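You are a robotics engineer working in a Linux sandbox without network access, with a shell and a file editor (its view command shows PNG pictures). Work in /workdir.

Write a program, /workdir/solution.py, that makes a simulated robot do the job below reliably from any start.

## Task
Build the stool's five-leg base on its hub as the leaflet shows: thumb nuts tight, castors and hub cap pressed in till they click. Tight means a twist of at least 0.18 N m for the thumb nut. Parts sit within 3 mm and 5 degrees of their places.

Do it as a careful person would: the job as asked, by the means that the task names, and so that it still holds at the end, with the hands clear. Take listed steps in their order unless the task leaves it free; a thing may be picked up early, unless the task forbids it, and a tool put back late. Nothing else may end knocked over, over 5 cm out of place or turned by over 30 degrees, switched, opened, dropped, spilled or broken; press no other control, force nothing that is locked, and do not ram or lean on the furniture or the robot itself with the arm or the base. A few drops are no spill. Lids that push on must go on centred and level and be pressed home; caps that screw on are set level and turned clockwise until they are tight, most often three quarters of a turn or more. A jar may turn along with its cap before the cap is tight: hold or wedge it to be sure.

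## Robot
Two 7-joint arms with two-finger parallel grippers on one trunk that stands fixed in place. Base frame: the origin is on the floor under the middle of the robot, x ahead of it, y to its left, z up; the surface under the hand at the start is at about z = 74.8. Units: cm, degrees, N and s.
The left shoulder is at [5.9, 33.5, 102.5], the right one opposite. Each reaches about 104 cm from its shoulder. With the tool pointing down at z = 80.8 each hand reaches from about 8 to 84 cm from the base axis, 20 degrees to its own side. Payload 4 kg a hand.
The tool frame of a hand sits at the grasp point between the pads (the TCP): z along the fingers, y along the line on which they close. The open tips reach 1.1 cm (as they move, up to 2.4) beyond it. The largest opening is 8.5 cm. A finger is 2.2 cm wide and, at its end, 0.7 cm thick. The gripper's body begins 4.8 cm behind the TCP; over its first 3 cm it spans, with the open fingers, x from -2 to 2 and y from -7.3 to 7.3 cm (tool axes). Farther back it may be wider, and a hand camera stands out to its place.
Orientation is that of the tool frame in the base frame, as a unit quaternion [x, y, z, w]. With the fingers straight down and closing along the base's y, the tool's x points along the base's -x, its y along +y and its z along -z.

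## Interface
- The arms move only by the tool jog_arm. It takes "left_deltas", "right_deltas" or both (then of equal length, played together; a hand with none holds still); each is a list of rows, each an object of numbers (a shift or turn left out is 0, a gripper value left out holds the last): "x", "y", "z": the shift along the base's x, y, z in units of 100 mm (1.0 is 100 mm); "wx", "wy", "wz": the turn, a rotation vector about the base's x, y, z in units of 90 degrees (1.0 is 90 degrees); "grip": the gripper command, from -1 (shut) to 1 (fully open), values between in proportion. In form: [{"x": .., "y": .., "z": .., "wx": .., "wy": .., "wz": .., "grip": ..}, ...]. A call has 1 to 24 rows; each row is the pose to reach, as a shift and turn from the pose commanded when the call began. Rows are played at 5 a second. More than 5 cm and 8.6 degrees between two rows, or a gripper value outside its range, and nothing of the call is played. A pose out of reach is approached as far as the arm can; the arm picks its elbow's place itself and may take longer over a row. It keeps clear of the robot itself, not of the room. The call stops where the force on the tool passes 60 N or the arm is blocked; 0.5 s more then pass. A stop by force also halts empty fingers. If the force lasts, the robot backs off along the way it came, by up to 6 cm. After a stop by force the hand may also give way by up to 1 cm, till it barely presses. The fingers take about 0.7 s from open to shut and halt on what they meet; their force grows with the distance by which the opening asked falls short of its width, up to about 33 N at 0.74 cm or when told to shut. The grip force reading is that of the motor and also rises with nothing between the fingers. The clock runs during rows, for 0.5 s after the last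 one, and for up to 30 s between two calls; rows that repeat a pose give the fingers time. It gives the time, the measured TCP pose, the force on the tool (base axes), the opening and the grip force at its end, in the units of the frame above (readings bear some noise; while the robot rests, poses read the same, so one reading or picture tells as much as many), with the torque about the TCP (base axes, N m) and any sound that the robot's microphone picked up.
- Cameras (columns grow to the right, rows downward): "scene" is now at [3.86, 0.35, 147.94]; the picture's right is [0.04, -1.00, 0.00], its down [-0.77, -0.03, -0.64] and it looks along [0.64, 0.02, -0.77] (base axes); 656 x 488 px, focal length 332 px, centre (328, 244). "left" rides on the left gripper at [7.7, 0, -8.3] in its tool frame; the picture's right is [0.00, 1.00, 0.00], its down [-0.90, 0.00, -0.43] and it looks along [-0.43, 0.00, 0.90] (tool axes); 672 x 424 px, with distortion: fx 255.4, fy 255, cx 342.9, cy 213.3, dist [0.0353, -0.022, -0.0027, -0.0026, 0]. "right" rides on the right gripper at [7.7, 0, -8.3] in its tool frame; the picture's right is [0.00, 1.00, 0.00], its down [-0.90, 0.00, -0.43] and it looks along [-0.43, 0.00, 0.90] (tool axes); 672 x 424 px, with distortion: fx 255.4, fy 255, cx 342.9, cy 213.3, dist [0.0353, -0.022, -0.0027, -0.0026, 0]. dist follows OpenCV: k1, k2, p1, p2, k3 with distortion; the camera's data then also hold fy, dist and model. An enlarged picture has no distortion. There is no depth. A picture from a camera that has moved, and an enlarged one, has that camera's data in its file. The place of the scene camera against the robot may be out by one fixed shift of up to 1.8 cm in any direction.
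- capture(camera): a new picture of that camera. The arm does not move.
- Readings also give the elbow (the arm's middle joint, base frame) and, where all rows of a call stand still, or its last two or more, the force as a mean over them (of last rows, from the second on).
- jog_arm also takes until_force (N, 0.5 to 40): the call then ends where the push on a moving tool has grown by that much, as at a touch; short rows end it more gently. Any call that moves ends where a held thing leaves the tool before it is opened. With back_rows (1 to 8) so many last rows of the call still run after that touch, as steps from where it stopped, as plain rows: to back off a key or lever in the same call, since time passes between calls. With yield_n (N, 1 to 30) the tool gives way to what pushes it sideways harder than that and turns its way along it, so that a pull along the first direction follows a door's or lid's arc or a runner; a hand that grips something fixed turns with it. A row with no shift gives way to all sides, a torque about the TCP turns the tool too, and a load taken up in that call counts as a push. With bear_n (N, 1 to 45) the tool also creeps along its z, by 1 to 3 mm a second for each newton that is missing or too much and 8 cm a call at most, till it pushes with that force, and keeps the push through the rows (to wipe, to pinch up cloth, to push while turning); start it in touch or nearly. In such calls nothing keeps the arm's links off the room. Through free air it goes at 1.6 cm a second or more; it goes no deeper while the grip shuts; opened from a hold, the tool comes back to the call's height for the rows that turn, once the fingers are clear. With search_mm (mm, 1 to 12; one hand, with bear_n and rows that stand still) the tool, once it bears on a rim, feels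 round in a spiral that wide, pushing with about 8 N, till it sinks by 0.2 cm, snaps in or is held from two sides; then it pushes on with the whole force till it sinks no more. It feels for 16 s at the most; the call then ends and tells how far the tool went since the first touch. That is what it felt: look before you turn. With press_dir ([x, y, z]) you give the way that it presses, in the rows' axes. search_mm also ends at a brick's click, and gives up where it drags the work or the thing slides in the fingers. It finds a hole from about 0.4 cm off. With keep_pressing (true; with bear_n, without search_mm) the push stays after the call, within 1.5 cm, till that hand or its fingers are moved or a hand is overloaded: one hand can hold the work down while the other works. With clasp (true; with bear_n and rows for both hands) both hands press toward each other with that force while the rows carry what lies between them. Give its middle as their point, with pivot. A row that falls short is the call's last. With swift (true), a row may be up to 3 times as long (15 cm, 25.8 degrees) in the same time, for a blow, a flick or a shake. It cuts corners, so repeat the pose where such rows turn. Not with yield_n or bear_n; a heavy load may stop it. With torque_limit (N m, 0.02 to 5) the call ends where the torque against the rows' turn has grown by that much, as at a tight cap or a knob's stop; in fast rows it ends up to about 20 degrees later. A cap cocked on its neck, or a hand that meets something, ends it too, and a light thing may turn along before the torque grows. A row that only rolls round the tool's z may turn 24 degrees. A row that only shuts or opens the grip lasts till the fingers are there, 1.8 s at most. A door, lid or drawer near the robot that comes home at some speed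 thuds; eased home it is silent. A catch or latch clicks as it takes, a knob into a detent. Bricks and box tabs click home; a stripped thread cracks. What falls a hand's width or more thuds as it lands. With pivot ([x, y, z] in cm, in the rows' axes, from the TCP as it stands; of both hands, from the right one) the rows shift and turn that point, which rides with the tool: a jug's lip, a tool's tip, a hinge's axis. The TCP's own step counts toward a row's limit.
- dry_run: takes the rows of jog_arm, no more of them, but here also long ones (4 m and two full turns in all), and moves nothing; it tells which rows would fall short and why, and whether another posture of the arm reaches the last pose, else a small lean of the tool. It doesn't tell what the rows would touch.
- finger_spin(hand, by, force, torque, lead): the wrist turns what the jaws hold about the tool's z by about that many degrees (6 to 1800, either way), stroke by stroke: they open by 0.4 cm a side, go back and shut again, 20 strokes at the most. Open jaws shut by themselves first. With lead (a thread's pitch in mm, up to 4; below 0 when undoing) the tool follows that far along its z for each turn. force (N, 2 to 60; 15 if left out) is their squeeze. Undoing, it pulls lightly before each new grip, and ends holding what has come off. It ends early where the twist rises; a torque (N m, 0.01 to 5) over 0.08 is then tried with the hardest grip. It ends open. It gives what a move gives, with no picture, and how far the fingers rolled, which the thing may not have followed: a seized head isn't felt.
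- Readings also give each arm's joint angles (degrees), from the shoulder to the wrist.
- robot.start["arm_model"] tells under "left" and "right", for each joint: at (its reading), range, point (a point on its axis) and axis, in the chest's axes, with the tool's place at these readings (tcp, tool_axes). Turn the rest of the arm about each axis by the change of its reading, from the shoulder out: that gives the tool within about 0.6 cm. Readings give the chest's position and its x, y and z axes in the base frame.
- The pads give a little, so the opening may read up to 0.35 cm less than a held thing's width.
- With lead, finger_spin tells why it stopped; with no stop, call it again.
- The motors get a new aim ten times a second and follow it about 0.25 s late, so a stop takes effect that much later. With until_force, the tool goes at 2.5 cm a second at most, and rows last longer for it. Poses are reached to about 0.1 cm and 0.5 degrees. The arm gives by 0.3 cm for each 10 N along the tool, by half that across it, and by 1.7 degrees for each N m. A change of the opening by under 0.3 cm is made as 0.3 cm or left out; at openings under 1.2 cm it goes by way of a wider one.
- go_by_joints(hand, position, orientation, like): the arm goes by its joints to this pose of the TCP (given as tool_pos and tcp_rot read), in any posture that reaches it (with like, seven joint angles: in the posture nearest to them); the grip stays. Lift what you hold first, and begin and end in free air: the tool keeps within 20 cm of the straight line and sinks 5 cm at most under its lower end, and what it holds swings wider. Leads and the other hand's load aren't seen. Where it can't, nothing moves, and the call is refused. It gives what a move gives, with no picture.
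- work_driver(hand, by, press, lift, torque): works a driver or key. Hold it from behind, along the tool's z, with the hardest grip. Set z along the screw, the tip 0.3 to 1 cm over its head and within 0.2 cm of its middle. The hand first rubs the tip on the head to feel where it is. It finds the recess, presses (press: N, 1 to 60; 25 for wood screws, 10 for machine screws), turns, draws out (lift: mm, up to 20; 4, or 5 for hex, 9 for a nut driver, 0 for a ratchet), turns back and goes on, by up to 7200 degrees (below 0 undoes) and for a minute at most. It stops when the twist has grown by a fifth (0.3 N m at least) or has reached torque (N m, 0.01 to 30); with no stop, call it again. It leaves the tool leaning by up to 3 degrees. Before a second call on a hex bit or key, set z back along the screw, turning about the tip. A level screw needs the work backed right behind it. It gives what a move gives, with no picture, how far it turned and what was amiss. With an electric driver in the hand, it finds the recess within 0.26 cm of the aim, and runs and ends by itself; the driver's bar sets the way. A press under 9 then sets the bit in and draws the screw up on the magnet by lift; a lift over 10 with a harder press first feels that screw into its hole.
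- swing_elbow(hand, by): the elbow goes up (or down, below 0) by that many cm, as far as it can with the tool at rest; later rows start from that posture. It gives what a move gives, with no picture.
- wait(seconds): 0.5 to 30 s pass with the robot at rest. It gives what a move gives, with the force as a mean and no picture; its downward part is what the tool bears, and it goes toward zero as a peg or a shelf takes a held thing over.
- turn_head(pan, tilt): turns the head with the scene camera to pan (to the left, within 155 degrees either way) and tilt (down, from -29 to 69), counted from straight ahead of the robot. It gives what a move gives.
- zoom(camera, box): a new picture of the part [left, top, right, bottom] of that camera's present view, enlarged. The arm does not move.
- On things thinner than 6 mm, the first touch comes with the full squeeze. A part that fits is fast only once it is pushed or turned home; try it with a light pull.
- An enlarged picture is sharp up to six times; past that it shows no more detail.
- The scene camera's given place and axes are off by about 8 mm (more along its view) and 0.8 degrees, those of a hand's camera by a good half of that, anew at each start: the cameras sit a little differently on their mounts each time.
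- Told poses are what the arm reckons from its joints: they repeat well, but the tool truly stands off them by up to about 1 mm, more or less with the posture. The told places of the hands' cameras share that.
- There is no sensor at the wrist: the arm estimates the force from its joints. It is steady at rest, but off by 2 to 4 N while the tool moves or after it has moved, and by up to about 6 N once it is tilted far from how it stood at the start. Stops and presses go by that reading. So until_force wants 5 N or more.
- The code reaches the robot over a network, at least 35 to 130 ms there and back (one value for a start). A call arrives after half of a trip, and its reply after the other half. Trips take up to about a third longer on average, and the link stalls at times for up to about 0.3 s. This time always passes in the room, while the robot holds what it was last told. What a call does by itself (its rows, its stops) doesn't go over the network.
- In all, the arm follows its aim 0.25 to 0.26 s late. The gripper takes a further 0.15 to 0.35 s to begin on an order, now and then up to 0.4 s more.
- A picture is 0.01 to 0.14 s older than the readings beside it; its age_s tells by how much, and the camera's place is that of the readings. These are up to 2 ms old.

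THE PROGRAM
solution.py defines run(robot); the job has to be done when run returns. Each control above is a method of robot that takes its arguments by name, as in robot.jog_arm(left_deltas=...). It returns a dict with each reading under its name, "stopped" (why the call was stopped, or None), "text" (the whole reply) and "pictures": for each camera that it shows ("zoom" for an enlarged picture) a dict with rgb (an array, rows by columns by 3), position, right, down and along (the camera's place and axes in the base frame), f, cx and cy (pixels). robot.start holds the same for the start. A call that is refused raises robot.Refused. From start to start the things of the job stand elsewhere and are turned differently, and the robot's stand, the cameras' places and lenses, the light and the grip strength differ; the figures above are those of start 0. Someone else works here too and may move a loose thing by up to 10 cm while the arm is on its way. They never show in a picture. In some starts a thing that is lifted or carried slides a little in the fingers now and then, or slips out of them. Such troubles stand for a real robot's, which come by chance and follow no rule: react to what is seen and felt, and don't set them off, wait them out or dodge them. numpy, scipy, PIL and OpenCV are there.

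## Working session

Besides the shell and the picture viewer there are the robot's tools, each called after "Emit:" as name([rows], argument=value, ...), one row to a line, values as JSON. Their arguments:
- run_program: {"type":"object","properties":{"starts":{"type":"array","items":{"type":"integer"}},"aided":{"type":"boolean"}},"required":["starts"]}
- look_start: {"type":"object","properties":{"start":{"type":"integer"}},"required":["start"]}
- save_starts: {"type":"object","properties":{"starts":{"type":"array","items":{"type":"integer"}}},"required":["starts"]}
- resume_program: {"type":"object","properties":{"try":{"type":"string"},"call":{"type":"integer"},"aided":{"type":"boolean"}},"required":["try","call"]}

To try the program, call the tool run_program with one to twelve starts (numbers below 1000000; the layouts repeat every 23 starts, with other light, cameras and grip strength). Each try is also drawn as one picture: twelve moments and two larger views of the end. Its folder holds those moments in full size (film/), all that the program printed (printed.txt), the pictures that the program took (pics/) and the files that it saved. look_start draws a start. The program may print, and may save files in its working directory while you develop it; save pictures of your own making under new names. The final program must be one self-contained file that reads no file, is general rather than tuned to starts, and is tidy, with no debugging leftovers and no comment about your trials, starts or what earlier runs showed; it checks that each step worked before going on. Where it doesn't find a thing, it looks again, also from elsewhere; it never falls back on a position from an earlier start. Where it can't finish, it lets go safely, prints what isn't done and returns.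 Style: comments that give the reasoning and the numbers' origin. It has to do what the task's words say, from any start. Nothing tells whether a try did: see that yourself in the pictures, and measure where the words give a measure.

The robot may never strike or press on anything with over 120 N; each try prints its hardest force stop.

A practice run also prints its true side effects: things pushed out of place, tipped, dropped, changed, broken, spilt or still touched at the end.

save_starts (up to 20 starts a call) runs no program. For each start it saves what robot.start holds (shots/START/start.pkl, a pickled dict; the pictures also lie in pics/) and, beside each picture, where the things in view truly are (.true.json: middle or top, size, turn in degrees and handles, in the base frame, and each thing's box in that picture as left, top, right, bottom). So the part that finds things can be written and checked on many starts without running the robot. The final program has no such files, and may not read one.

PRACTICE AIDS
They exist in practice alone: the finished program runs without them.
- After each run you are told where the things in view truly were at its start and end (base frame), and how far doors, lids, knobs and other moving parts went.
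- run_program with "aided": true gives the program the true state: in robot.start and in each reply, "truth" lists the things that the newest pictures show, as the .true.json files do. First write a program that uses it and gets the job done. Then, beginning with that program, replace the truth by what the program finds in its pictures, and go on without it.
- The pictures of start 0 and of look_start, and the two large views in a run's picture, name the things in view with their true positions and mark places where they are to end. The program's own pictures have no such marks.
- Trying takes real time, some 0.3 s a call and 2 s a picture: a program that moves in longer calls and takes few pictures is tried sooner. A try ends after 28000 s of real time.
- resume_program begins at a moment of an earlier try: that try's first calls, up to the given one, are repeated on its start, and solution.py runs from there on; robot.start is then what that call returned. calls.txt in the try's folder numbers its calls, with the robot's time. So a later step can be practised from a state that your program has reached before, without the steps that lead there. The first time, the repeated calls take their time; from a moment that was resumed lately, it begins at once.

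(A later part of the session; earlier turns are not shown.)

```bash
cd /workdir; sed -n 241,460p dev/p40_scene.py
```

```text
                scores[(kind.tilt(poses) > 13) | (askew > 40)] = -np.inf
            order = np.argsort(-scores, None)
            seed = middles.reshape(-1, 3)[order[0]]
        return poses.reshape(-1, 4, 4)[order], scores.ravel()[order]

    def rested(self, picture, kind, T, shrink=0.6):
        """The pose moved along the line of sight till its lowest points rest on the table or on something fixed."""
        way = carried(T, kind.shape.middle) - picture.eye
        points = carried(T, kind.shape.edge_points)
        points = points[points[:, 2] < points[:, 2].min() + 0.3]
        moves = (self.table_height - points[:, 2].min() + np.arange(0, 10, 0.05))[:, None] * way / way[2]
        if kind in FIXTURES:
            return pose(moves[0]) @ T
        # The map is shrunk, so that a thing that lies against a side isn't lifted onto it; but the ring's
        # bars on the kit are only 1 cm wide, and mustn't vanish.
        shrink = min(shrink, 0.2) if kind is RING else shrink
        clear = self.ground.rise(points[::2] + moves[:, None], -shrink).max(1) < 0.03
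        return pose(moves[np.argmax(clear)]) @ T

    def appraise(self, picture, kind, T):
        """A thing at this pose, with a score for how well it explains the picture."""
        thing, eye = Thing(kind, T), picture.eye
        thing.seen_in = picture
        grid = carried(pose(thing.centre) @ frame_along(unit(thing.centre - eye)), square(43, kind.cell / 1.4))
        gain, known = self.gains(picture, grid)
        depth, face = kind.shape.cast(carried(inverse(T), eye), (grid.reshape(-1, 3) - eye) @ T[:3, :3])
        gain = gain.reshape(len(face), -1)[np.arange(len(face)), kind.shape.paints[face]]
        gain = gain[depth < known.ravel() + 1 / np.linalg.norm(thing.centre - eye)]
        shown, length = edge_evidence(self, picture, thing, T)
        thing.colour, thing.edges = gain.sum() / max(1, np.sum(face >= 0)), shown / length
        thing.trust = thing.edges if picture.gripper else thing.edges / 2
        # Sizes count as at the table's distance, or else a pose would gain just by being farther away.
        scale = (eye[2] - self.table_height) / (eye[2] - thing.centre[2])
        # A quarter of any edges meet some edge of the picture by chance.
        thing.score = gain.sum() * (scale * kind.cell / 1.4) ** 2 + 2 * scale * (shown - 0.25 * length)
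        return thing

    def settle(self, picture, kind, T, flat):
        """The thing that comes of fitting a pose to the picture, lying flat or any way up."""
        wide = max(0.45, 2.2 * kind.cell)  # a template's guess is good to about two of its cells
        thing = Thing(kind, T)
        view, turns = frame_along(unit(thing.centre - picture.eye)), (0, 0, 10) if flat else 12
        spread = leeway((wide, wide, 0), turns) if kind in FIXTURES else leeway((wide, wide, 0.7), turns, view)
        T = fit(self, [picture], thing, T, spread, (wide, wide, 0.7 * wide, 0.45 * wide), count=200)
        if kind is RING:
            T = T @ turn(EZ, ring_turn(picture, T))
        T = fit(self, [picture], thing, T, spread, (0.3 * wide, 0.2, 0.12), count=250)
        # One picture tells the distance only by the size; the surface under the thing tells it better.
        options = [self.rested(picture, kind, T, shrink) for shrink in (0.6, 0)]
        on_surface = min(options, key=lambda option: abs(option[2, 3] - T[2, 3]))
        supported = abs(on_surface[2, 3] - T[2, 3]) < 0.02 * np.linalg.norm(thing.centre - picture.eye)
        thing = self.appraise(picture, kind, on_surface if supported else T)
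        # Most things lie flat on something fixed, so any other pose has to be clearly better.
        thing.score *= (1 if flat else 0.93) * (1 if supported else 0.93)
        if kind is CASTOR and self.would_topple(thing.pose):
            thing.score, thing.edges, thing.trust = 0.6 * np.array([thing.score, thing.edges, thing.trust])
        return thing

    def would_topple(self, T):
        """A castor hardly stands unless its stem is in a hole. From above it looks the same when turned right round."""
        holes = [hole for kit in self.all(KIT) for hole in kit.pose @ RAIL_HOLES]
        holes += [leg.pose @ shift(LEG_LENGTH) for leg in self.all(LEG)]
        stem = carried(T, STEM_MIDDLE)
        return angle_between(T[:3, 2], EZ) < 40 and all(np.linalg.norm(stem[:2] - hole[:2, 3]) > 1 for hole in holes)

    def best_match(self, picture, seed, kinds):
        """The thing of one of these kinds that best explains what shows at the seed, or None."""
        guesses = {kind: self.guesses(picture, kind, seed) for kind in kinds}
        top = max(scores[0] for _, scores in guesses.values())
        best = None
        for flat, (kind, (poses, scores)) in itertools.product((True, False), guesses.items()):
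            if not flat and (kind in FIXTURES or (best and best.edges > 0.75)):
                continue
            # The few best guesses that differ clearly are fitted. A leg has the most ways of lying flat.
            left = poses[(scores > max((0.5 if flat else 0.75) * top, 1)) & (kind.tilt(poses) < (16 if flat else 180))]
            for _ in range(6 if kind is LEG and flat else 4):
                if len(left):
                    guess = self.rested(picture, kind, kind.levelled(left[0]) if flat else left[0])
                    best = best_of([best, self.settle(picture, kind, guess, flat)])
                    left = left[turned_apart(kind, left, left[0]) > (12 if kind in FIXTURES else 30)]
        return best

    def identify(self, picture, seed, kinds):
        """The best match at the seed, or None if that is a mere patch of a part's colour without its edges."""
        thing = self.best_match(picture, seed, kinds)
        if thing is None or thing.fixed:
            return thing
        if thing.edges < 0.4:
            # The seed may have been on the part's rim: try again from its middle, at the seed's height.
            way = thing.centre - picture.eye
            seed = thing.centre + way * (seed - thing.centre)[2] / way[2]
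            thing = best_of([thing, self.best_match(picture, seed, [thing.kind])])
        return thing if thing.edges > 0.1 else None

    def search(self, picture, kinds, centre, radius):
        """Adds the things of these kinds that show within the radius and that aren't known yet."""
        size, widest = (0.4, 4) if kinds is PARTS else (1.0, 20)
        grid = square(2 * int(radius / size), size) + (*centre[:2], self.table_height + 2)
        untried = (self.within_table(grid) > -3) & picture.sees_from_above(grid)
        gain, misses = None, 0
        while misses < 10 and self.missing(kinds):
            missing = self.missing(kinds)
            if gain is None:
                gain = self.gains(picture, grid)[0].clip(0)
            # The seed is the strongest patch, of about a thing's size, of a paint that nothing known explains.
            blurs = [min(kind.shape.radius, widest) / 4 / size for kind in missing]
            strength = [ndimage.gaussian_filter(gain[..., k.paints].max(-1), blur) for k, blur in zip(missing, blurs)]
            strongest = np.max(strength, 0) * untried
            at = np.unravel_index(np.argmax(strongest), untried.shape)
            if strongest[at] < 0.9:
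                return
            untried &= np.linalg.norm(grid - grid[at], axis=-1) >= 4 * size
            fitting = [kind for kind, patches in zip(missing, strength) if patches[at] > 0.5 * strongest[at]]
            thing = self.identify(picture, grid[at], fitting)
            if thing:
                self.things.append(thing)
                gain = None
            else:
                misses += 1

    def in_view(self, picture, thing):
        """The share of a thing that the picture would show."""
        points = carried(thing.pose, thing.kind.shape.corners)
        return np.mean((picture.colours(points)[1] > 0) & (self.sight(picture, points, thing)[0] > 0.97))

    def fit_to_all(self, pictures, kind, T, reaches):
        """The thing that comes of fitting a pose to several pictures together."""
        thing = Thing(kind, fit(self, pictures, Thing(kind, T), T, leeway(1, 15), reaches, count=200))
        each = [self.appraise(picture, kind, thing.pose) for picture in pictures]
        thing.score, thing.trust = np.mean([(one.score, one.trust) for one in each], 0)
        return thing

    def cross_check(self, pictures, thing):
        """Gives a loose thing the pose that best explains pictures from several sides."""
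        def best_fit(poses, reaches):
            return max((self.fit_to_all(pictures, thing.kind, T, reaches) for T in poses), key=lambda one: one.score)

        self.things.remove(thing)
        readings = [thing] + [self.identify(picture, thing.centre, [thing.kind]) for picture in pictures]
        best = best_fit([one.pose for one in readings if one], (1.5, 1, 0.6, 0.3, 0.15))
        if thing.kind is CASTOR:
            # Its wheels look the same however it is turned about its axle, so every such turn is tried.
            turns = turn(EZ, [[0.0], [180]]) @ turn(EY, np.arange(0.0, 360, 30))
            best = best_fit(best.pose @ turns.reshape(-1, 4, 4), (1, 0.6, 0.3, 0.15))
        best = best_fit([best.pose], (0.3, 0.2, 0.12))
        best.known = best.trust > 0.4
        self.things.append(best)

    def still_there(self, picture, thing):
        """Whether the picture agrees with a pose that is well known. A hand's camera may correct it a little."""
        T = fit(self, [picture], thing, thing.pose, leeway(0.15, 0.5), (0.5, 0.3, 0.15))
        agrees = edge_share(self, picture, thing, T) > 0.4
        if agrees and picture.gripper:
            thing.pose = T
        return agrees

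    def reconsider(self, picture, thing):
        """Fits a loose thing anew, or forgets it if the picture shows that it isn't there."""
        def away(other):
            return np.linalg.norm(other.centre - thing.centre)

        thing.known = thing.known and self.still_there(picture, thing)
        if thing.known:
            return
        self.things.remove(thing)
        kind = thing.kind
        fits = [self.settle(picture, kind, kind.levelled(thing.pose), True)] if kind.tilt(thing.pose) < 8 else []
        if not fits or fits[0].edges < 0.8:
            fits.append(self.settle(picture, kind, thing.pose, False))
        # Against the room, or against things of its own colour, only the edges can tell that it is still there.
        same = best_of(fits) or next((other for other in fits if other.edges > 0.65), None)
        agrees = same and away(same) < 0.8 and turned_apart(kind, same.pose, thing.pose) < 12
        # Some sides of a part tell little about its pose, and such a view doesn't overrule a better one at once.
        if agrees and thing.trust >= SURE:
            same.score *= 1.3
        best = same if same and same.edges > 0.7 else best_of([same, self.identify(picture, thing.centre, [kind])])
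        vacant = self.appraise(picture, kind, thing.pose).colour < 0.8
        if best and (best.trust >= min(SURE, thing.trust) or (vacant and away(best) > 2.5)):
            thing = best
        elif agrees:
            thing.seen_in = picture
        elif best or not vacant:
            thing.trust *= 0.7
        else:
            return
        self.things.append(thing)

    def refresh(self, picture, centre, radius):
        """Brings what is known of the loose things within the radius up to date."""
        self.ground = Heights(self, [thing for thing in self.things if thing.fixed])
        for thing in sorted(self.loose(), key=lambda thing: np.linalg.norm(thing.centre - picture.eye)):
            near = np.linalg.norm((thing.centre - centre)[:2]) < radius
            if near and picture.sees_from_above(thing.centre) and self.in_view(picture, thing) > 0.55:
                self.reconsider(picture, thing)
        # The task says that somebody may move a thing by up to 10 cm.
        self.search(picture, PARTS, centre, radius + 10)

    def missing(self, kinds):
        """Those of the kinds of which fewer are known than the leaflet lists."""
        return [kind for kind in kinds if len(self.all(kind)) < kind.count]


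def best_of(things):
    return max((thing for thing in things if thing and thing.likely), key=lambda thing: thing.score, default=None)


def turned_apart(kind, poses, T):
    """By how many degrees poses of a kind differ from T in a way that matters."""
    if kind.round:
        return angle_between(poses[..., :3, 2], T[:3, 2])
    return np.linalg.norm(step_of(inverse(T) @ poses)[..., 3:], axis=-1)


def ring_turn(picture, T):
    """By how much the ring has to be turned for its holes to lie where the plate shows five spots."""
    radii = np.array([(STUD_CIRCLE + step, 0, RING_PLATE) for step in (-0.7, 0, 0.7)])
    colours, focal = picture.colours(carried(T @ turn(EZ, np.arange(360.0)), radii))
    spots = np.min([np.abs(colours[:, 1] - colours[:, k]).sum(1) for k in (0, 2)], 0) * (focal > 0).all(1)
    return np.argmax(ndimage.uniform_filter1d(np.sqrt(spots).reshape(5, 72).sum(0), 7, mode="wrap"))
```

```bash
cd /workdir; cat dev/p50_robot.py
```

```text
# ----------------------------------------------------------------------------------------------
# The arms
# ----------------------------------------------------------------------------------------------

# From the task's text: the left shoulder, the hand camera in the tool frame, and the arm's give in cm per N.
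SHOULDER = np.array([5.9, 33.5, 102.5])
HAND_CAMERA, HAND_CAMERA_WAY = np.array([7.7, 0, -8.3]), np.array([-0.43, 0, 0.9])
GIVE = 0.03
UPPER_ARM, FOREARM, HAND = 42.1, 31.4, 31.0  # from the arm's model; the hand runs from the wrist to the TCP
# Beside the table and out of the head's view of it; the joint angles follow from the arm's model, with the elbow up.
PARKING, PARKED_JOINTS = np.array([30, 73, 99, 0, 0, 0, -10.0]), [-59, 24, 0, 87, 0, 69, 69]
HOVER = 8.0  # this far back along the fingers, the hand camera has the grasp point in the middle of its picture

Posture = collections.namedtuple("Posture", "stretch bend twist roll azimuth room reach slant")


class Setback(Exception):
    """A step went otherwise than planned."""


def tool_pose(coordinates):
    """The tool's pose from seven numbers: position, lean from upright (a rotation vector), the camera's heading."""
    coordinates = np.asarray(coordinates, float)
    return nudge(coordinates[..., :6]) @ turn(EZ, coordinates[..., 6]) @ turn(EX, 180)


def tool_coordinates(T):
    """The inverse of tool_pose."""
    lean = swing(-EZ, T[:3, 2])
    return np.array([*T[:3, 3], *step_of(lean)[3:], heading((inverse(lean) @ T)[:3, 0])])


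def lean_of(T):
    return angle_between(T[..., :3, 2], -EZ)


def in_steps(corners, length, degrees=7.5):
    """Tool poses along straight lines through these coordinates, the first left out, at most so far apart.

    The robot allows 5 cm and 8.6 degrees between two rows.
    """
    steps = []
    for a, b in zip(corners, corners[1:]):
        turning = np.linalg.norm((b - a)[3:6]) + abs((b - a)[6])
        count = int(max(np.linalg.norm((b - a)[:3]) / length, turning / degrees)) + 1
        steps.extend(np.linspace(a, b, count + 1)[1:])
    return tool_pose(steps)


def as_rows(start, poses):
    """Tool poses as the robot wants them: from the start, in units of 10 cm and 90 degrees."""
    shifts = (poses[:, :3, 3] - start[:3, 3]) / 10
    turns = step_of(poses @ inverse(start))[:, 3:] / 90
    return [dict(zip(("x", "y", "z", "wx", "wy", "wz"), map(float, row))) for row in np.hstack([shifts, turns])]


@functools.lru_cache(None)
def gripper_points(closed, opened):
    """Points on the fingers, as they stand at both openings, and points on the rest of the hand."""
    def thinned(pieces, spacing):
        shape = Shape(pieces, spacing)
        # The pads' corners come first, so that they are among those kept.
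        points = np.vstack([*pieces[0][0], *pieces[1][0], shape.corners, shape.edge_points])
        return points[np.unique(np.round(points / spacing), axis=0, return_index=True)[1]]

    fingers = np.vstack([thinned(finger_pieces(opening), 0.7) for opening in {closed, opened}])
    return fingers, thinned(body_pieces(), 2.0)


def headroom(heights, T, closed, opened, margin):
    """How far the gripper stays above the map at tool poses T, with the margin to the sides."""
    fingers, body = gripper_points(round(closed, 1), round(opened, 1))
    # The body's mesh is rough, so it gets more room.
    return -np.maximum(heights.rise(carried(T, fingers), margin).max(-1),
                       heights.rise(carried(T, body), 1.0).max(-1) + 0.6)


class Link:
    """Passes calls to the robot and keeps its newest readings."""

    def __init__(self, robot):
        self.robot, self.readings, self.sounds = robot, robot.start, []

    def call(self, control, **arguments):
        try:
            reply = getattr(self.robot, control)(**arguments)
        except self.robot.Refused as refusal:
            raise Setback(f"{control} was refused: {refusal}") from refusal
        if "left_tool_pos" in reply:
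            self.readings = reply
        self.sounds.append(str(reply.get("heard", "")))
        return reply

    def has_clicked(self):
        """Whether a catch was heard since the sounds were last cleared."""
        return any("snap" in sound or "click" in sound for sound in self.sounds)

    def picture(self, camera, boxes, **known):
        """A whole picture, and enlarged parts of it. boxes(picture) gives their corners in pixels."""
        picture = Picture(camera, self.call("capture", camera=camera.name)["pictures"][camera.name], **known)
        size = np.array(picture.tiles[0][1].shape[1::-1], float)
        for low, high in boxes(picture):
            # A zoom keeps the picture's proportions, and shows no more detail beyond six times.
            half = size / 2 * np.clip(np.max((high - low) / size), 1 / 6, 0.9)
            middle = np.clip((low + high) / 2, half, size - half)
            reply = self.call("zoom", camera=camera.name, box=[*map(float, middle - half), *map(float, middle + half)])
            picture.add(reply["pictures"]["zoom"])
        return picture


class Arm:
    def __init__(self, link, name, bearing):
        self.link, self.name, self.camera = link, name, Camera(name)
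        self.side = 1 if name == "left" else -1
        self.shoulder = SHOULDER * (1, self.side, 1)
        self.gripping = False
        self.offset = np.zeros(3)  # makes the told places of the two arms agree
        # If the work lies to this arm's side, it parks that much farther round.
        farther = max(0, self.side * bearing)
        self.parking = (pose(self.shoulder) @ turn(EZ, self.side * farther) @ pose(-self.shoulder)
                        @ tool_pose(PARKING * (1, self.side, 1, 1, 1, 1, self.side)))
        self.parked_joints = [PARKED_JOINTS[0] - farther, *PARKED_JOINTS[1:]]

    def reading(self, what):
        return self.link.readings[f"{self.name}_{what}"]

    @property
    def tool(self):
        return pose(self.reading("tool_pos") + self.offset, Rotation.from_quat(self.reading("tcp_rot")).as_matrix())

    @property
    def opening(self):
        return self.reading("grip_width")

    @property
    def holds_something(self):
        return self.gripping and self.opening > 0.9  # the thinnest thing that is gripped is a nut's sleeve, 1.36 cm

    def posture(self, T):
        """How the arm would stand for these tool poses, with its elbow up and, as it likes it, a little outward.

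        Bend, twist and roll are the angles of the wrist's joints; the stretch runs from the shoulder to the wrist.
        """
        x, z = T[..., :3, 0], T[..., :3, 2]
        line = T[..., :3, 3] - HAND * z - self.shoulder
        stretch, along = np.linalg.norm(line, axis=-1, keepdims=True), unit(line)
        up = unit(EZ - along * along[..., 2:])
        foot = (UPPER_ARM ** 2 - FOREARM ** 2 + stretch ** 2) / (2 * stretch)
        aside = unit(up + 0.15 * self.side * np.cross(up, along))
        elbow = foot * along + np.sqrt(np.maximum(UPPER_ARM ** 2 - foot ** 2, 1)) * aside
        forearm = line - elbow
        hinge = unit(np.cross(forearm, z))
        roll = np.degrees(np.arctan2(np.sum(x * hinge, -1), np.sum(x * np.cross(z, hinge), -1)))
        twist = angle_between(hinge, np.cross(elbow, forearm))
        # The wrist's room is its distance from the line between the shoulders.
        wrist = line + self.shoulder
        room = np.hypot(wrist[..., 0] - SHOULDER[0], np.maximum(np.abs(wrist[..., 1]) - SHOULDER[1], 0))
        # The upper arm's slant is counted from upright, toward the wrist.
        level = line * (1, 1, 0)
        slant = 90 - angle_between(elbow, level)
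        return Posture(stretch[..., 0], angle_between(forearm, z), twist, roll, heading(line), room, level, slant)

    def strain(self, T):
        """A cost that grows toward the ends of the joints' ranges, and is infinite beyond them."""
        p = self.posture(T)
        # Each entry: a value, where it begins to be awkward, and where it ends. The hard ends keep a little
        # inside the arm's model: elbow 2 to 145 degrees, wrist bend 117, last joint 175. With the upper arm
        # upright the first and third joints are in line, and wind up against each other.
        ranges = [(p.stretch, 66, 72.3), (-p.stretch, -33, -25.3), (p.bend, 95, 112), (p.twist, 60, 140),
                  (np.abs(p.roll), 110, 150), (-p.room, -17, -9), (-p.slant, -18, -4)]
        shares = np.array([np.maximum(0, (value - easy) / (end - easy)) for value, easy, end in ranges])
        return np.where(shares.max(0) > 1, np.inf, (shares ** 2).sum(0) + np.maximum(0, 25 - p.bend) / 25)

    def route(self, start, target, heights, load=np.zeros((0, 3)), roll=None):
        """The corners of a way that lifts the gripper and its load just enough to clear everything."""
        a, b = tool_coordinates(start), tool_coordinates(target)
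        # The last joint can't pass its stop, so the hand may have to turn the long way round.
        now, then = self.posture(start), self.posture(target)
        expected = then.roll - (now.roll if roll is None else roll) + wrapped(then.azimuth - now.azimuth)
        b[6] = a[6] + expected + wrapped(b[6] - a[6] - expected)
        count = int(max(np.linalg.norm((b - a)[:3]) / 2.5, np.linalg.norm((b - a)[3:]) / 7)) + 1
        line = np.linspace(a, b, count + 1)
        if count > 1:
            # The wrist goes round the shoulder, not over it; 42 cm out the upper arm slants by about 20 degrees.
            reach = self.posture(tool_pose(line)).reach
            radius = np.linalg.norm(reach, axis=1)
            least = np.linspace(*np.minimum(radius[[0, -1]], 42), count + 1)
            line[:, :3] += unit(reach) * np.maximum(0, least - radius)[:, None]
            points = carried(tool_pose(line), np.vstack([*gripper_points(4.0, 8.5), load]))
            rise = heights.rise(points, 1.6)
            # The wall is no thing to go over. Any loose thing that isn't on the map is under 6 cm high.
            rise = np.maximum(np.where(rise < 50, rise, 0) + 1.5, heights.table_height + 6 - points[..., 2])
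            need = ndimage.maximum_filter1d(line[:, 2] + rise.max(1), 3)
            # The way rises once and sinks once.
            arch = np.minimum(np.maximum.accumulate(need), np.maximum.accumulate(need[::-1])[::-1])
            line[:, 2] = np.maximum(line[:, 2], arch)
        corners = np.vstack([a, line, b])
        return corners[np.append(True, np.abs(np.diff(corners, axis=0)).max(1) > 0)]

    @property
    def roll(self):
        """The last joint's angle, counted as in a posture."""
        return -self.side * self.reading("joint angles")[6]

    def jog(self, rows, **options):
        reply = self.link.call("jog_arm", **{f"{self.name}_deltas": rows}, **options)
        if "left the tool" in (reply["stopped"] or ""):
            self.gripping = False
            raise Setback("a part slipped out of the fingers")
        return reply

    def play(self, poses, **options):
        """Moves through the poses, and tells whether that went to the end."""
        start = self.tool
        # 23 rows turn by less than half a turn, so that their rotation vectors don't jump.
        for part in np.array_split(poses, (len(poses) + 22) // 23):
            if self.jog(as_rows(start, part), **options)["stopped"]:
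                return False
            start = part[-1]
        return True

    def is_at(self, target, length, degrees):
        return bool(are_near(self.tool, target, length, degrees))

    def move(self, target, step=1.5, **options):
        """Goes straight to a pose nearby, and tells whether it got there."""
        a, b = tool_coordinates(self.tool), tool_coordinates(target)
        b[6] = a[6] + wrapped(b[6] - a[6])
        return self.play(in_steps([a, b], step, 5), **options) and self.is_at(target, 0.5, 3)

    def move_exactly(self, target):
        """A second move takes out what the first one has left over."""
        return self.move(target) and (self.is_at(target, 0.025, 0.2) or self.move(target))

    def travel(self, target, heights, load=np.zeros((0, 3))):
        """Goes to a pose over everything on the map. The load is a held part's points in the tool frame."""
        corners = self.route(self.tool, target, heights, load, self.roll)
        if len(corners) > 1 and not (self.play(in_steps(corners, 3.0)) and self.is_at(target, 0.7, 3)):
            raise Setback(f"the {self.name} arm fell short of a pose")

    def can_follow(self, targets, heights):
        """Asks the robot whether it would reach these poses one after the other."""
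        corners = [tool_coordinates(self.tool)]
        for k, target in enumerate(targets):
            route = self.route(targets[k - 1] if k else self.tool, target, heights, roll=None if k else self.roll)
            route[:, 6] += 360 * np.round((corners[-1][6] - route[0, 6]) / 360)
            # A dry run takes long rows, but few: six to a route show which way the hand turns.
            corners.extend(route[np.unique(np.linspace(0, len(route) - 1, 7).round().astype(int))[1:]])
        rows = as_rows(self.tool, tool_pose(corners[1:]))
        return not any("short" in key for key in self.link.call("dry_run", **{f"{self.name}_deltas": rows}))

    def push(self, force, **options):
        """Presses down, and then takes the push off again. A search times itself; a plain push lasts 1.4 s."""
        self.jog([{}] * (1 if options else 7), bear_n=force, press_dir=[0, 0, -1], **options)
        self.jog([{"z": GIVE * float(np.clip(self.reading("force")[2], 0, force)) / 10}])

    def grip(self, opening):
        """Sets the fingers' opening; 0 is the hardest grip."""
        self.gripping = opening == 0
        self.jog([{"grip": float(min(opening / 4.25 - 1, 1))}])

    def look(self, scene, point, radius):
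        """A picture from where the hand is, with what lies within the radius of the point enlarged."""
        def boxes(picture):
            middle = picture.pixels(picture.slopes(point))
            half = picture.tiles[0][0]["f"] * radius / np.linalg.norm(point - picture.eye)
            return [(middle - half, middle + half)]

        gripper = gripper_shape(round(self.opening, 1)), self.tool
        picture = self.link.picture(self.camera, boxes, offset=self.offset, gripper=gripper)
        picture.set_balance(scene)
        return picture

    def viewpoints(self, point, distance, heights):
        """Tool poses in reach and in free air from which the camera looks at the point, with their strains."""
        ways = turn(EZ, np.arange(0.0, 360, 45))[:, :3, 0]
        leans = np.vstack([np.zeros(3), 20 * ways, 35 * ways])
        poses = tool_pose([[*point, *lean, yaw] for lean in leans for yaw in range(0, 360, 30)])
        poses = poses @ pose(-HAND_CAMERA - distance * HAND_CAMERA_WAY)
        strain = self.strain(poses) + lean_of(poses) / 40
        good = np.isfinite(strain) & (headroom(heights, poses, 8.5, 8.5, 1.6) > 3)
        return poses[good], strain[good]

    @property
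    def is_wound_up(self):
        """Whether the shoulder has flipped over or the elbow is far aside, which the planner doesn't count on."""
        first, second, third = self.reading("joint angles")[:3]
        return abs(first) > 125 or second < 0 or abs(third) > 90

    def raise_elbow(self, tolerance):
        """The elbow drifts aside as the arm works, which uses up the last joint's range."""
        if abs(wrapped(self.roll - self.posture(self.tool).roll)) > tolerance:
            self.link.call("swing_elbow", hand=self.name, by=15)

    def park(self, heights):
        """Takes the hand out of the way, and leaves the arm in the posture that the planner counts on."""
        if self.is_at(self.parking, 1, 5) and not self.is_wound_up:
            return
        try:
            self.travel(self.parking, heights)
        except Setback:
            self.move(shift(z=max(0, heights.table_height + 30 - self.tool[2, 3])) @ self.tool)
        if self.is_wound_up or not self.is_at(self.parking, 1, 5):
            self.link.call("go_by_joints", hand=self.name, like=self.parked_joints,
                           position=(self.parking[:3, 3] - self.offset).tolist(),
                           orientation=Rotation.from_matrix(self.parking[:3, :3]).as_quat().tolist())
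        else:
            self.raise_elbow(8)
```

```bash
cd /workdir; cat dev/p60_planner.py
```

```text
# ----------------------------------------------------------------------------------------------
# Planning: which part to take, with which hand and grip, and where to put it. Costs only rank
# the choices; they are set by judgement, on a scale where a hand that leans by 40 degrees costs 1.
# ----------------------------------------------------------------------------------------------

Grips = collections.namedtuple("Grips", "holds picks widths costs")
Spot = collections.namedtuple("Spot", "pose base")  # base: the fixed thing that takes the part there, or None
Move = collections.namedtuple("Move", "cost thing arm hold pick width spare spot")

ALL_ROUND = np.arange(0.0, 360, 15)


def grips(centre, closing, approach, width, bites, pitches=(0,), cost=0.0, askew=0, aside=0):
    """Grips that close along one line through a part: the tool's pose in the part's frame, holding and picking.

    A bite is how far the fingertips reach past that line; the first is the best. The tool is pitched about
    the line, and the pads may stand aside of it. Askew, the tool is also rolled when it picks, and the closing
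    pads turn the part square.
    """
    frame = pose(centre, np.column_stack([np.cross(closing, approach), closing, approach]))
    for (rank, bite), pitch, flip in itertools.product(enumerate(bites), pitches, (0, 180)):
        at, back = frame @ turn(EY, pitch), shift(aside, 0, bite - fingertip(width)) @ turn(EZ, flip)
        yield at @ back, at @ turn(EX, askew) @ back, width, cost + 0.4 * rank


def is_clear_of(kind, hold, width):
    """Whether nothing of a part but what they grip is in the fingers' way, with 0.15 cm to spare."""
    x, y, z = carried(inverse(hold), kind.shape.edge_points).T
    return np.abs(y[(np.abs(x) < 1.25) & (z < fingertip(width) + 0.15)]).max() < width / 2 + 0.1


def leg_grips():
    """Across the tapering sides, best between the stud's hole and the leg's balance."""
    for x, cost in ((4.5, 0.0), (6.3, 0.15), (8.2, 0.4), (3.2, 0.5), (10.0, 0.8)):
        width = 3.2 - 0.09 * max(0, x - 2.7)
        yield from grips((x, 0, 1.2), EY, -EZ, width, (0.7, 0.35, 0), (0, 15, -15, 30, -30, 45, -45), cost)
        # These are for legs that lie almost out of reach, on their backs or on their sides.
        for askew in (12, -12, 22, -22):
            price = cost + 2 + abs(askew) / 12
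            yield from grips((x, 0, 1.2), EY, -EZ, width, (0.1, -0.3), (0, 15, -15, 30, -30), price, askew)
        yield from grips((x, 0, 1.2), EY, EZ, width, (0, 0.6), (0, 20, -20), cost)
        for side in (EY, -EY):
            yield from grips((x, 0, 1.2), EZ, side, LEG_HEIGHT, (-0.2, 0.6), (0, 20, -20), cost)


def ring_grips():
    """By the outside of the collar, with the fingertips just over the plate."""
    for closing in turn(EZ, np.arange(0.0, 180, 12))[:, :3, 0]:
        yield from grips((0, 0, 0.8), closing, -EZ, 5.72, (0.33,))
        yield from grips((0, 0, 0.8), closing, -EZ, 5.72, (0.15,), (10, -10), 1.5)


def from_all_round(options):
    """Grips on a round part are given from its +x side, and serve to pick it from any side."""
    return ((hold, spin @ pick, *rest) for hold, pick, *rest in options for spin in turn(EZ, ALL_ROUND))


def rim_grips(height, width, bites, low_height):
    """Across the widest part of a nut or the cap.

    When it lies upside down, only the pads' corners can get at it from the side; low_height is for those.
    """
    yield from grips((0, 0, height), EY, -EZ, width, bites, ALL_ROUND[:13])
    yield from grips((0, 0, low_height), EY, EZ, width, (0.25,), (-30, -45, -60), 0.5, aside=-0.75)


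def nut_grips():
    # By the knob. The fingertips have to stay over the hub's tube when the nut is home.
    yield from rim_grips(1.85, 2.6, (0.53, 0.25), 1.7)
    # With the pads a little aside, when it stands against something.
    yield from grips((0, 0, 1.85), EY, -EZ, 2.6, (0.53,), (0, 15, -15), 1.5, aside=0.55)
    # By the sleeve, when it is upside down.
    by_sleeve = grips((0, 0, 0.5), EY, EZ, 1.36, (0.5, 0.2, -0.1), (0, -15, -30, -45, -60), 0.5)
    yield from (grip for grip in by_sleeve if is_clear_of(NUT, grip[0], 1.36))
    # From end to end, or with the pads' edges, when it lies on its side in a tight place.
    yield from grips((0, 0, 1.2), EZ, -EX, 2.4, (0.4,), (0, 15, -15), 2)
    for aside in (0.9, -0.9):
        yield from grips((0, 0, 1.85), EY, -EX, 2.6, (0.4,), (0, 20, -20, -40), 2, aside=aside)


def castor_grips():
    # Across the wheels' faces: the grip for pressing it in.
    yield from grips((-0.3, 0, 0), EY, -EZ, 4.4, (1.2, 0.6), ALL_ROUND)
    # From the neck to the end of the hood: pitched by 45 degrees, this stands a lying castor up.
    yield from grips((-0.12, 0, -0.45), EX, -EZ, 4.8, (1.3, 0.7), ALL_ROUND, 0.2)
    # From the hood to the tread, to get a lying castor out of a tight place.
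    # Near the stem only the upper wheel will do.
    for side, angle in itertools.product((EY, -EY), ALL_ROUND[:12]):
        closing = turn(EY, -angle)[:3, 0]
        # The hood's radius is 2.3 cm and the tread's 2.0; each end of the hood is 6 degrees short of a half circle.
        far = max(2.0, round(2.3 * np.cos(np.radians(min(angle, 180 - angle) + 6)), 2))
        middle, width = (far - 2.3) / 2 * closing - 1.3 * side, 2.3 + far
        options = grips(middle, closing, side, width, (1.6, 0.7, 0.35, 0), (0, 15, -15, 30, -30), 1.0)
        yield from (grip for grip in options if is_clear_of(CASTOR, grip[0], width))


def cap_grips():
    return rim_grips(1.3, 4.7, (0.3, 0, -0.3), 1.15)


GRIPS = {kind: Grips(*map(np.array, zip(*family)))
         for kind, family in ((LEG, leg_grips()), (RING, ring_grips()), (NUT, from_all_round(nut_grips())),
                              (CASTOR, castor_grips()), (CAP, from_all_round(cap_grips())))}
# How much wider than the part the fingers open, their margin to the sides, and the cost of having no more room.
FITS = ((2.0, 0.6, 0.0), (1.3, 0.4, 0.7), (0.8, 0.2, 1.8), (0.6, 0, 4.0))
LETTING_GO = 0.9  # the fingers open by this much to let go: more than the pads' give, yet little beside a neighbour
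STEEPEST = 66  # beyond this lean the gripper's body comes too near the table
# A part is turned over in stages, and only let go where it lies still, so that it doesn't roll away.
# These are the directions in the part that are up at each stage, the last stage first.
STAGES = {LEG: [[EZ]], RING: [[EZ]], NUT: [[EZ], [EX]], CAP: [[EZ], [EX]], CASTOR: [[EY, -EY], [ON_ITS_HOOD, EX]]}
# The rarer ways of lying still: a nut on its rim, or on its rim and its sleeve; the cap on its rim; a castor
# on its neck, or on its treads with its neck or its hood as a prop.
ODD_RESTS = {NUT: [EX, (0.906, 0, 0.423)], CAP: [EX], CASTOR: [EX, (0.79, 0, -0.613), (-0.83, 0, -0.558)]}


def spun(kind, spots):
    """The spots with every turn about the part's axis that makes no difference to it."""
    turns = FIFTHS if kind is RING else turn(EZ, ALL_ROUND) if kind.round else [np.eye(4)]
    return [Spot(spot.pose @ T, spot.base) for spot in spots for T in turns]


def nearest_rest(thing):
    """The direction in a thing that is up when it lies still much as it lies now."""
    up, rests = thing.pose[2, :3], np.array([*thing.kind.rests, *ODD_RESTS.get(thing.kind, [])])
    return rests[np.argmax(rests @ ((np.hypot(*up[:2]), 0, up[2]) if thing.kind.round else up))]


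def is_seat(spot):
    """Whether a spot is a part's place in the finished base."""
    return spot.base is not None and spot.base.kind is not KIT


def distance_to_segments(points, starts, ends):
    """How far points are from the nearest of these lines, as seen from above."""
    points, starts, spans = points[..., None, :2], starts[:, :2], (ends - starts)[:, :2]
    share = np.clip(np.sum((points - starts) * spans, -1) / np.sum(spans * spans, -1), 0, 1)
    return np.linalg.norm(points - starts - share[..., None] * spans, axis=-1).min(-1)


class Planner:
    def __init__(self, scene, arms):
        self.scene, self.arms = scene, arms
        self.shunned = []  # the arms and tool poses with which something has failed
        self.visited = []  # where parts were set down since one was last seated

    def heights(self, *without):
        return Heights(self.scene, [thing for thing in self.scene.things if thing not in without])

    def seats(self, kind):
        """The places for this kind of part in the finished base that are still empty."""
        stand = self.scene.stand
        studs = stand.pose @ FIFTHS @ shift(STUD_CIRCLE)
        if kind is CASTOR:
            # The leaflet shows the wheels trailing outward. Before the legs are in, their seats stand for them.
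            legs = [leg for leg in self.scene.all(LEG) if leg.fixed]
            legs = legs if len(legs) == LEG.count else [Thing(LEG, T) for T in studs]
            trailing = shift(LEG_LENGTH + STEM_OFFSET, 0, LEG_HEIGHT + STEM_COLLAR)
            spots = [Spot(leg.pose @ trailing, leg) for leg in legs]
        else:
            poses = {LEG: studs,
                     RING: [stand.pose @ shift(z=LEG_HEIGHT)],
                     NUT: studs @ shift(z=LEG_HEIGHT + RING_PLATE),
                     CAP: [stand.pose @ shift(z=TUBE_TOP - CAP_PLUG)]}[kind]
            spots = [Spot(T, stand) for T in poses]
        seated = [thing.pose[:3, 3] for thing in self.scene.all(kind) if thing.fixed]
        return [spot for spot in spots if all(np.linalg.norm(at - spot.pose[:3, 3]) > 2.5 for at in seated)]

    def seat_of(self, thing):
        """The empty seat that a loose part is at, or None."""
        seats = spun(thing.kind, self.seats(thing.kind))
        return next((seat for seat in seats if are_near(seat.pose, thing.pose, 1.2, 20)), None)

    def holes(self):
        """The poses of a castor that stands in the kit's rail."""
        return [Spot(kit.pose @ hole @ turn(EZ, yaw) @ shift(STEM_OFFSET, 0, STEM_COLLAR), kit)
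                for kit in self.scene.all(KIT) for hole in RAIL_HOLES for yaw in ALL_ROUND]

    def hole_of(self, thing):
        """The spot in the rail that a thing stands in, or None."""
        if thing.kind is not CASTOR or angle_between(thing.pose[:3, 2], EZ) > 18:
            return None
        collar = carried(thing.pose, (-STEM_OFFSET, 0, -STEM_COLLAR))
        for kit in self.scene.all(KIT):
            if np.linalg.norm((kit.pose @ RAIL_HOLES)[:, :3, 3] - collar, axis=1).min() < 1:
                return Spot(thing.pose, kit)
        return None

    def in_the_way(self, points, margin=0):
        """Whether points lie where the legs, or castors in the rail, would leave no room for the fingers."""
        stand = self.scene.stand.pose
        tips = carried(stand @ FIFTHS, (STUD_CIRCLE + LEG_LENGTH, 0, 0))
        # Half a leg or the rail, half a castor, and an open finger come to about 6 cm.
        near = distance_to_segments(points, np.tile(stand[:3, 3], (5, 1)), tips) < 6.5 + margin
        for kit in self.scene.all(KIT):
            holes = (kit.pose @ RAIL_HOLES)[:, :3, 3]
            near = near | (distance_to_segments(points, holes[:1], holes[-1:]) < 5.5 + margin)
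        return near

    def clearings(self, thing, heights):
        """Level, free places for a thing, spread out, and those nearest to the hub first."""
        radius = thing.kind.shape.radius
        points = square(56, 2.5).reshape(-1, 3) + self.scene.middle * (1, 1, 0)
        # An upright hand reaches 72 cm from its shoulder; what lies farther out is hard to take again.
        near = np.min([np.linalg.norm((points - arm.shoulder)[:, :2], axis=1) for arm in self.arms], 0) < 74
        points = points[near & (self.scene.within_table(points) > radius + 3) & ~self.in_the_way(points, 1)]
        flat, room = round(radius, 1), round(radius + 2.5, 1)
        points[:, 2] = heights.rise(points, flat)
        # The table and the kit's board will do. The board's pins are low enough for the fingers to stay over them.
        level = (heights.rise(points, -flat) > -0.05) & (points[:, 2] < heights.table_height + 1)
        points = points[level & (heights.rise(points, room) < 0.9)]
        hub = self.scene.hub
        chosen = []
        for point in sorted(points, key=lambda p: np.linalg.norm(p - hub) + 0.5 * np.linalg.norm(p - thing.centre)):
            if all(np.linalg.norm(point - other) > 7 for other in chosen):
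                chosen.append(point)
        return chosen

    def lying(self, kind, ups, places, lift=0):
        """Spots for a part to lie at these places, turned any way, with one of these directions in it pointing up."""
        spots = []
        for attitude in (swing(up, EZ) for up in ups):
            middle, low = carried(attitude, kind.shape.middle), carried(attitude, kind.shape.corners)[:, 2].min()
            base = turn(EZ, np.arange(0.0, 360, 30)) @ shift(-middle[0], -middle[1], lift - low) @ attitude
            spots += [Spot(T, None) for place in places for T in pose(place) @ base]
        return spots

    def effort(self, arm, T, room=1.0):
        """The cost of working at tool poses T, with the hand also backing off along its fingers, and rising."""
        cost = np.where(lean_of(T) < STEEPEST, (lean_of(T) / 40) ** 2, np.inf)
        for poses, weight in ((T, 1.0), (T @ shift(z=-HOVER * room), 0.3), (shift(z=6 * room) @ T, 0.3)):
            possible = np.isfinite(cost)
            cost[possible] += weight * arm.strain(poses[possible])
        # What has failed once is tried again only for want of better, and not after the third time.
        failures = sum(are_near(T, failed, 3, 20) for owner, failed in self.shunned if owner is arm)
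        return cost + np.where(failures < 3, 4 * failures, np.inf)

    def picks(self, arm, kind, T, heights):
        """The numbers of the grips by which an arm can take a part at T, their costs, and the spare openings."""
        family = GRIPS[kind]
        at = T @ family.picks
        # A camera that hangs low sees the part from the side, which tells its place badly.
        cost = family.costs + self.effort(arm, at) + 0.8 * np.maximum(0, -at[:, 2, 0])
        spare = np.zeros(len(cost))
        for width in np.unique(family.widths):
            left = np.flatnonzero(np.isfinite(cost) & (family.widths == width))
            for extra, margin, price in FITS:
                if len(left):
                    poses = np.stack([at[left], at[left] @ shift(z=-HOVER / 2), at[left] @ shift(z=-HOVER)])
                    clear = headroom(heights, poses, width, width + extra, margin).min(0) > 0.12
                    cost[left[clear]] += price
                    spare[left[clear]] = extra
                    left = left[~clear]
        index = np.flatnonzero(spare)
        return index, cost[index], spare[index]

    def deliveries(self, arm, kind, index, spots):
        """The cost of setting a part down, for each of these grips and each spot."""
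        family = GRIPS[kind]
        poses = np.array([spot.pose for spot in spots]) @ family.holds[index, None]
        lean = lean_of(poses)
        # In a seat, a nut is turned about the tool's axis, and a push fit wants a straight push.
        seating = np.where(lean > {NUT: 1, CAP: 1, CASTOR: 32}.get(kind, STEEPEST), np.inf, lean / 30)
        if kind is NUT:
            # Nor can it be turned in a grip that is off its axis.
            seating[np.linalg.norm(family.holds[index, :2, 3], axis=1) > 0.01] = np.inf
        if kind is CASTOR:
            # It is pressed in by its wheels, and best with the camera on the side of its stem.
            seating += np.where(family.widths[index] == 4.4, 0.8 * (family.holds[index, 0, 0] > 0), np.inf)[:, None]
        seats = np.array([is_seat(spot) for spot in spots])
        cost, effort = np.where(seats, seating, 0), np.full(lean.shape, np.inf)
        effort[np.isfinite(cost)] = self.effort(arm, poses[np.isfinite(cost)])
        # A seat can't be chosen, so at the edge of the reach less room for backing off has to do.
        far = seats & np.isfinite(cost) & np.isinf(effort)
        effort[far] = 3 + self.effort(arm, poses[far], 0.35)
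        return cost + effort

    def crowding(self, spots, heights):
        """The cost of setting a part down where it hems in another, or where one was put before to no avail."""
        others = [thing.centre for thing in heights.loose.things if thing.kind is not RING and not self.hole_of(thing)]
        places = np.array([spot.pose[:3, 3] for spot in spots])
        distances = np.linalg.norm((places[:, None] - np.reshape(others + self.visited, (-1, 3)))[..., :2], axis=-1)
        # Two castors with an open finger between them need about 8 cm.
        return np.where([is_seat(spot) for spot in spots], 0, 0.8 * np.maximum(0, 8 - distances).sum(1))

    def moves(self, thing, spots, heights, now=True):
        """The ways to take a thing to one of the spots in one go, the cheapest first.

        If that isn't for now, what stands at the spots is left out of account.
        """
        kind, family = thing.kind, GRIPS[thing.kind]
        body = kind.shape.edge_points[::4]
        if now and spots:
            # A part may touch what is fixed at its spot, but nothing loose.
            rises = heights.loose.rise(carried(np.array([spot.pose for spot in spots]), body), 0.4).max(1)
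            spots = [spot for spot, rise in zip(spots, rises) if rise < 0 or not spot.base]
        if not spots:
            return
        covered = heights.loose.rise(carried(thing.pose, body), -0.2).max() > 0.5
        distance = np.linalg.norm(np.array([spot.pose[:3, 3] for spot in spots]) - thing.centre, axis=1)
        spot_costs = 0.01 * distance + now * self.crowding(spots, heights)
        options = []
        for arm in self.arms:
            index, cost, spare = self.picks(arm, kind, thing.pose, heights)
            # A part that lies under another comes later, and changing hands takes time.
            cost += 3 * covered + 0.8 * arm.is_at(arm.parking, 1, 5)
            # Keep to a plan that the hand is already poised for.
            cost -= 1.5 * is_poised(arm, thing.pose @ family.picks[index])
            total = cost[:, None] + self.deliveries(arm, kind, index, spots) + spot_costs
            # Where there are many spots, the few best grips for each will do.
            best = np.argsort(total, 0)[:3 + 1000 // len(spots)]
            options += [(total[g, s], arm, index[g], spare[g], spots[s])
                        for (_, s), g in np.ndenumerate(best) if np.isfinite(total[g, s])]
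        for cost, arm, grip, spare, spot in sorted(options, key=lambda option: option[0]):
            hold, width = family.holds[grip], family.widths[grip]
            if not now or room_to_let_go(heights, spot.pose @ hold, width):
                yield Move(cost, thing, arm, hold, thing.pose @ family.picks[grip], width, spare, spot)

    def direct(self, thing, spots, *without):
        """The cheapest way to take a thing to one of the spots in one go, supposing some others gone, or None."""
        return next(self.moves(thing, spots, self.heights(thing, *without)), None)

    def by_way_of(self, thing, stops, spots, now):
        """The move to one of the stops that is best when the move on to one of the spots is counted too."""
        heights, best, tried = self.heights(thing), None, set()
        for move in self.moves(thing, stops, heights):
            if best and (len(tried) >= 25 or move.cost > best.cost):
                break
            # However a round thing is turned at a stop, it goes on from there in the same way.
            stop = move.spot.pose[:3, 3 if thing.kind.round else slice(4)].round(2).tobytes()
            if stop not in tried:
                tried.add(stop)
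                onward = next(self.moves(Thing(thing.kind, move.spot.pose), spots, heights, now), None)
                if onward:
                    best = cheapest([best, move._replace(cost=move.cost + onward.cost)])
        return best

    def stage(self, thing, now, away_from=()):
        """A move that brings a thing nearer to being seated: to the rail, to a free place, or more upright."""
        def is_away(place):
            return all(np.linalg.norm((place - other.centre)[:2]) > 8 for other in away_from)

        kind, spots = thing.kind, spun(thing.kind, self.seats(thing.kind))
        if kind is CASTOR:
            holes = self.holes()
            move = self.by_way_of(thing, [hole for hole in holes if is_away(hole.pose[:3, 3])], spots, now)
            if move:
                return move
            spots = holes
        places = list(filter(is_away, self.clearings(thing, self.heights(thing))))
        # If it can't be turned at all where it is, it first goes to a more open place as it lies.
        as_it_lies = [nearest_rest(thing)]
        for count, ups in enumerate(STAGES[kind] + [as_it_lies], kind is CASTOR):
            if kind is LEG and ups is as_it_lies:
                return self.tip_over(thing, places)
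            for some in (places[:14], places[14:]):
                move = self.by_way_of(thing, self.lying(kind, ups, some), spots, now)
                if move:
                    return move._replace(cost=move.cost + 3 * count)
            spots = spots + self.lying(kind, ups, places[::3])
        return None

    def tip_over(self, leg, places):
        """A leg can't be rolled by a quarter turn in the fingers, so it is let go past its balance and tips on."""
        tilt = angle_between(leg.pose[:3, 2], EZ)
        # Its section of 3.2 by 2.4 cm balances at 53 degrees from flat. The lower finger needs room under it.
        for angle, lift in ((30, 0), (42, 0.2), (118, 0.8)):
            ups = carried(turn(EX, np.array([angle, -angle])), EZ)
            move = tilt > angle + 15 and self.direct(leg, self.lying(LEG, ups, places, lift))
            if move:
                return move._replace(cost=move.cost + 8)
        return None

    def unblock(self, things, spots):
        """A move that takes away a loose thing which keeps one of the things from being taken, or from its spot."""
        for thing in things:
            places = np.array([thing.centre] + [spot.pose[:3, 3] for spot in spots])
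            distance = {other: np.linalg.norm(places - other.centre, axis=1).min()
                        for other in self.scene.loose() if other is not thing}
            for other in sorted((other for other in distance if distance[other] < 15), key=distance.get)[:3]:
                if (spots and self.direct(thing, spots, other)) or self.hems_in(other, thing):
                    move = self.stage(other, False, (other, thing))
                    if move:
                        return move
        return None

    def hems_in(self, other, thing):
        """Whether there are far more ways to take a thing once the other is gone."""
        counts = [sum(len(self.picks(arm, thing.kind, thing.pose, heights)[0]) for arm in self.arms)
                  for heights in (self.heights(thing), self.heights(thing, other))]
        return counts[1] > 2 * counts[0]

    def next_move(self, kind):
        """The next move toward seating one more part of this kind, or None if there is none."""
        # Things are cleared away while the legs don't yet hem them in; the small ones first, before the rail fills.
        clutter = [thing for thing in self.scene.loose() if thing.kind in PARTS[PARTS.index(kind) + 1:]
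                   and thing.kind is not RING and self.in_the_way(thing.centre) and not self.hole_of(thing)]
        things, spots = self.scene.loose(kind), spun(kind, self.seats(kind))
        return (cheapest(self.stage(thing, False) for thing in clutter if thing.kind is not CASTOR)
                or cheapest(self.stage(thing, False) for thing in clutter if thing.kind is CASTOR)
                or cheapest(self.direct(thing, spots) for thing in things)
                or cheapest(self.stage(thing, True) for thing in things)
                or self.unblock(clutter, []) or self.unblock(things, spots))


def cheapest(moves):
    return min(filter(None, moves), key=lambda move: move.cost, default=None)


def is_poised(arm, picks):
    """Whether the hand hovers before these poses, near enough to go straight to them."""
    return are_near(picks @ shift(z=-HOVER), arm.tool, 2.5, 18)


def room_to_let_go(heights, T, width):
    """Whether the fingers can open at tool pose T, and back off from there."""
    poses = np.stack([T, T @ shift(z=-HOVER / 2), T @ shift(z=-HOVER)])
    return headroom(heights, poses, width, width + LETTING_GO, 0.2).min() > 0
```

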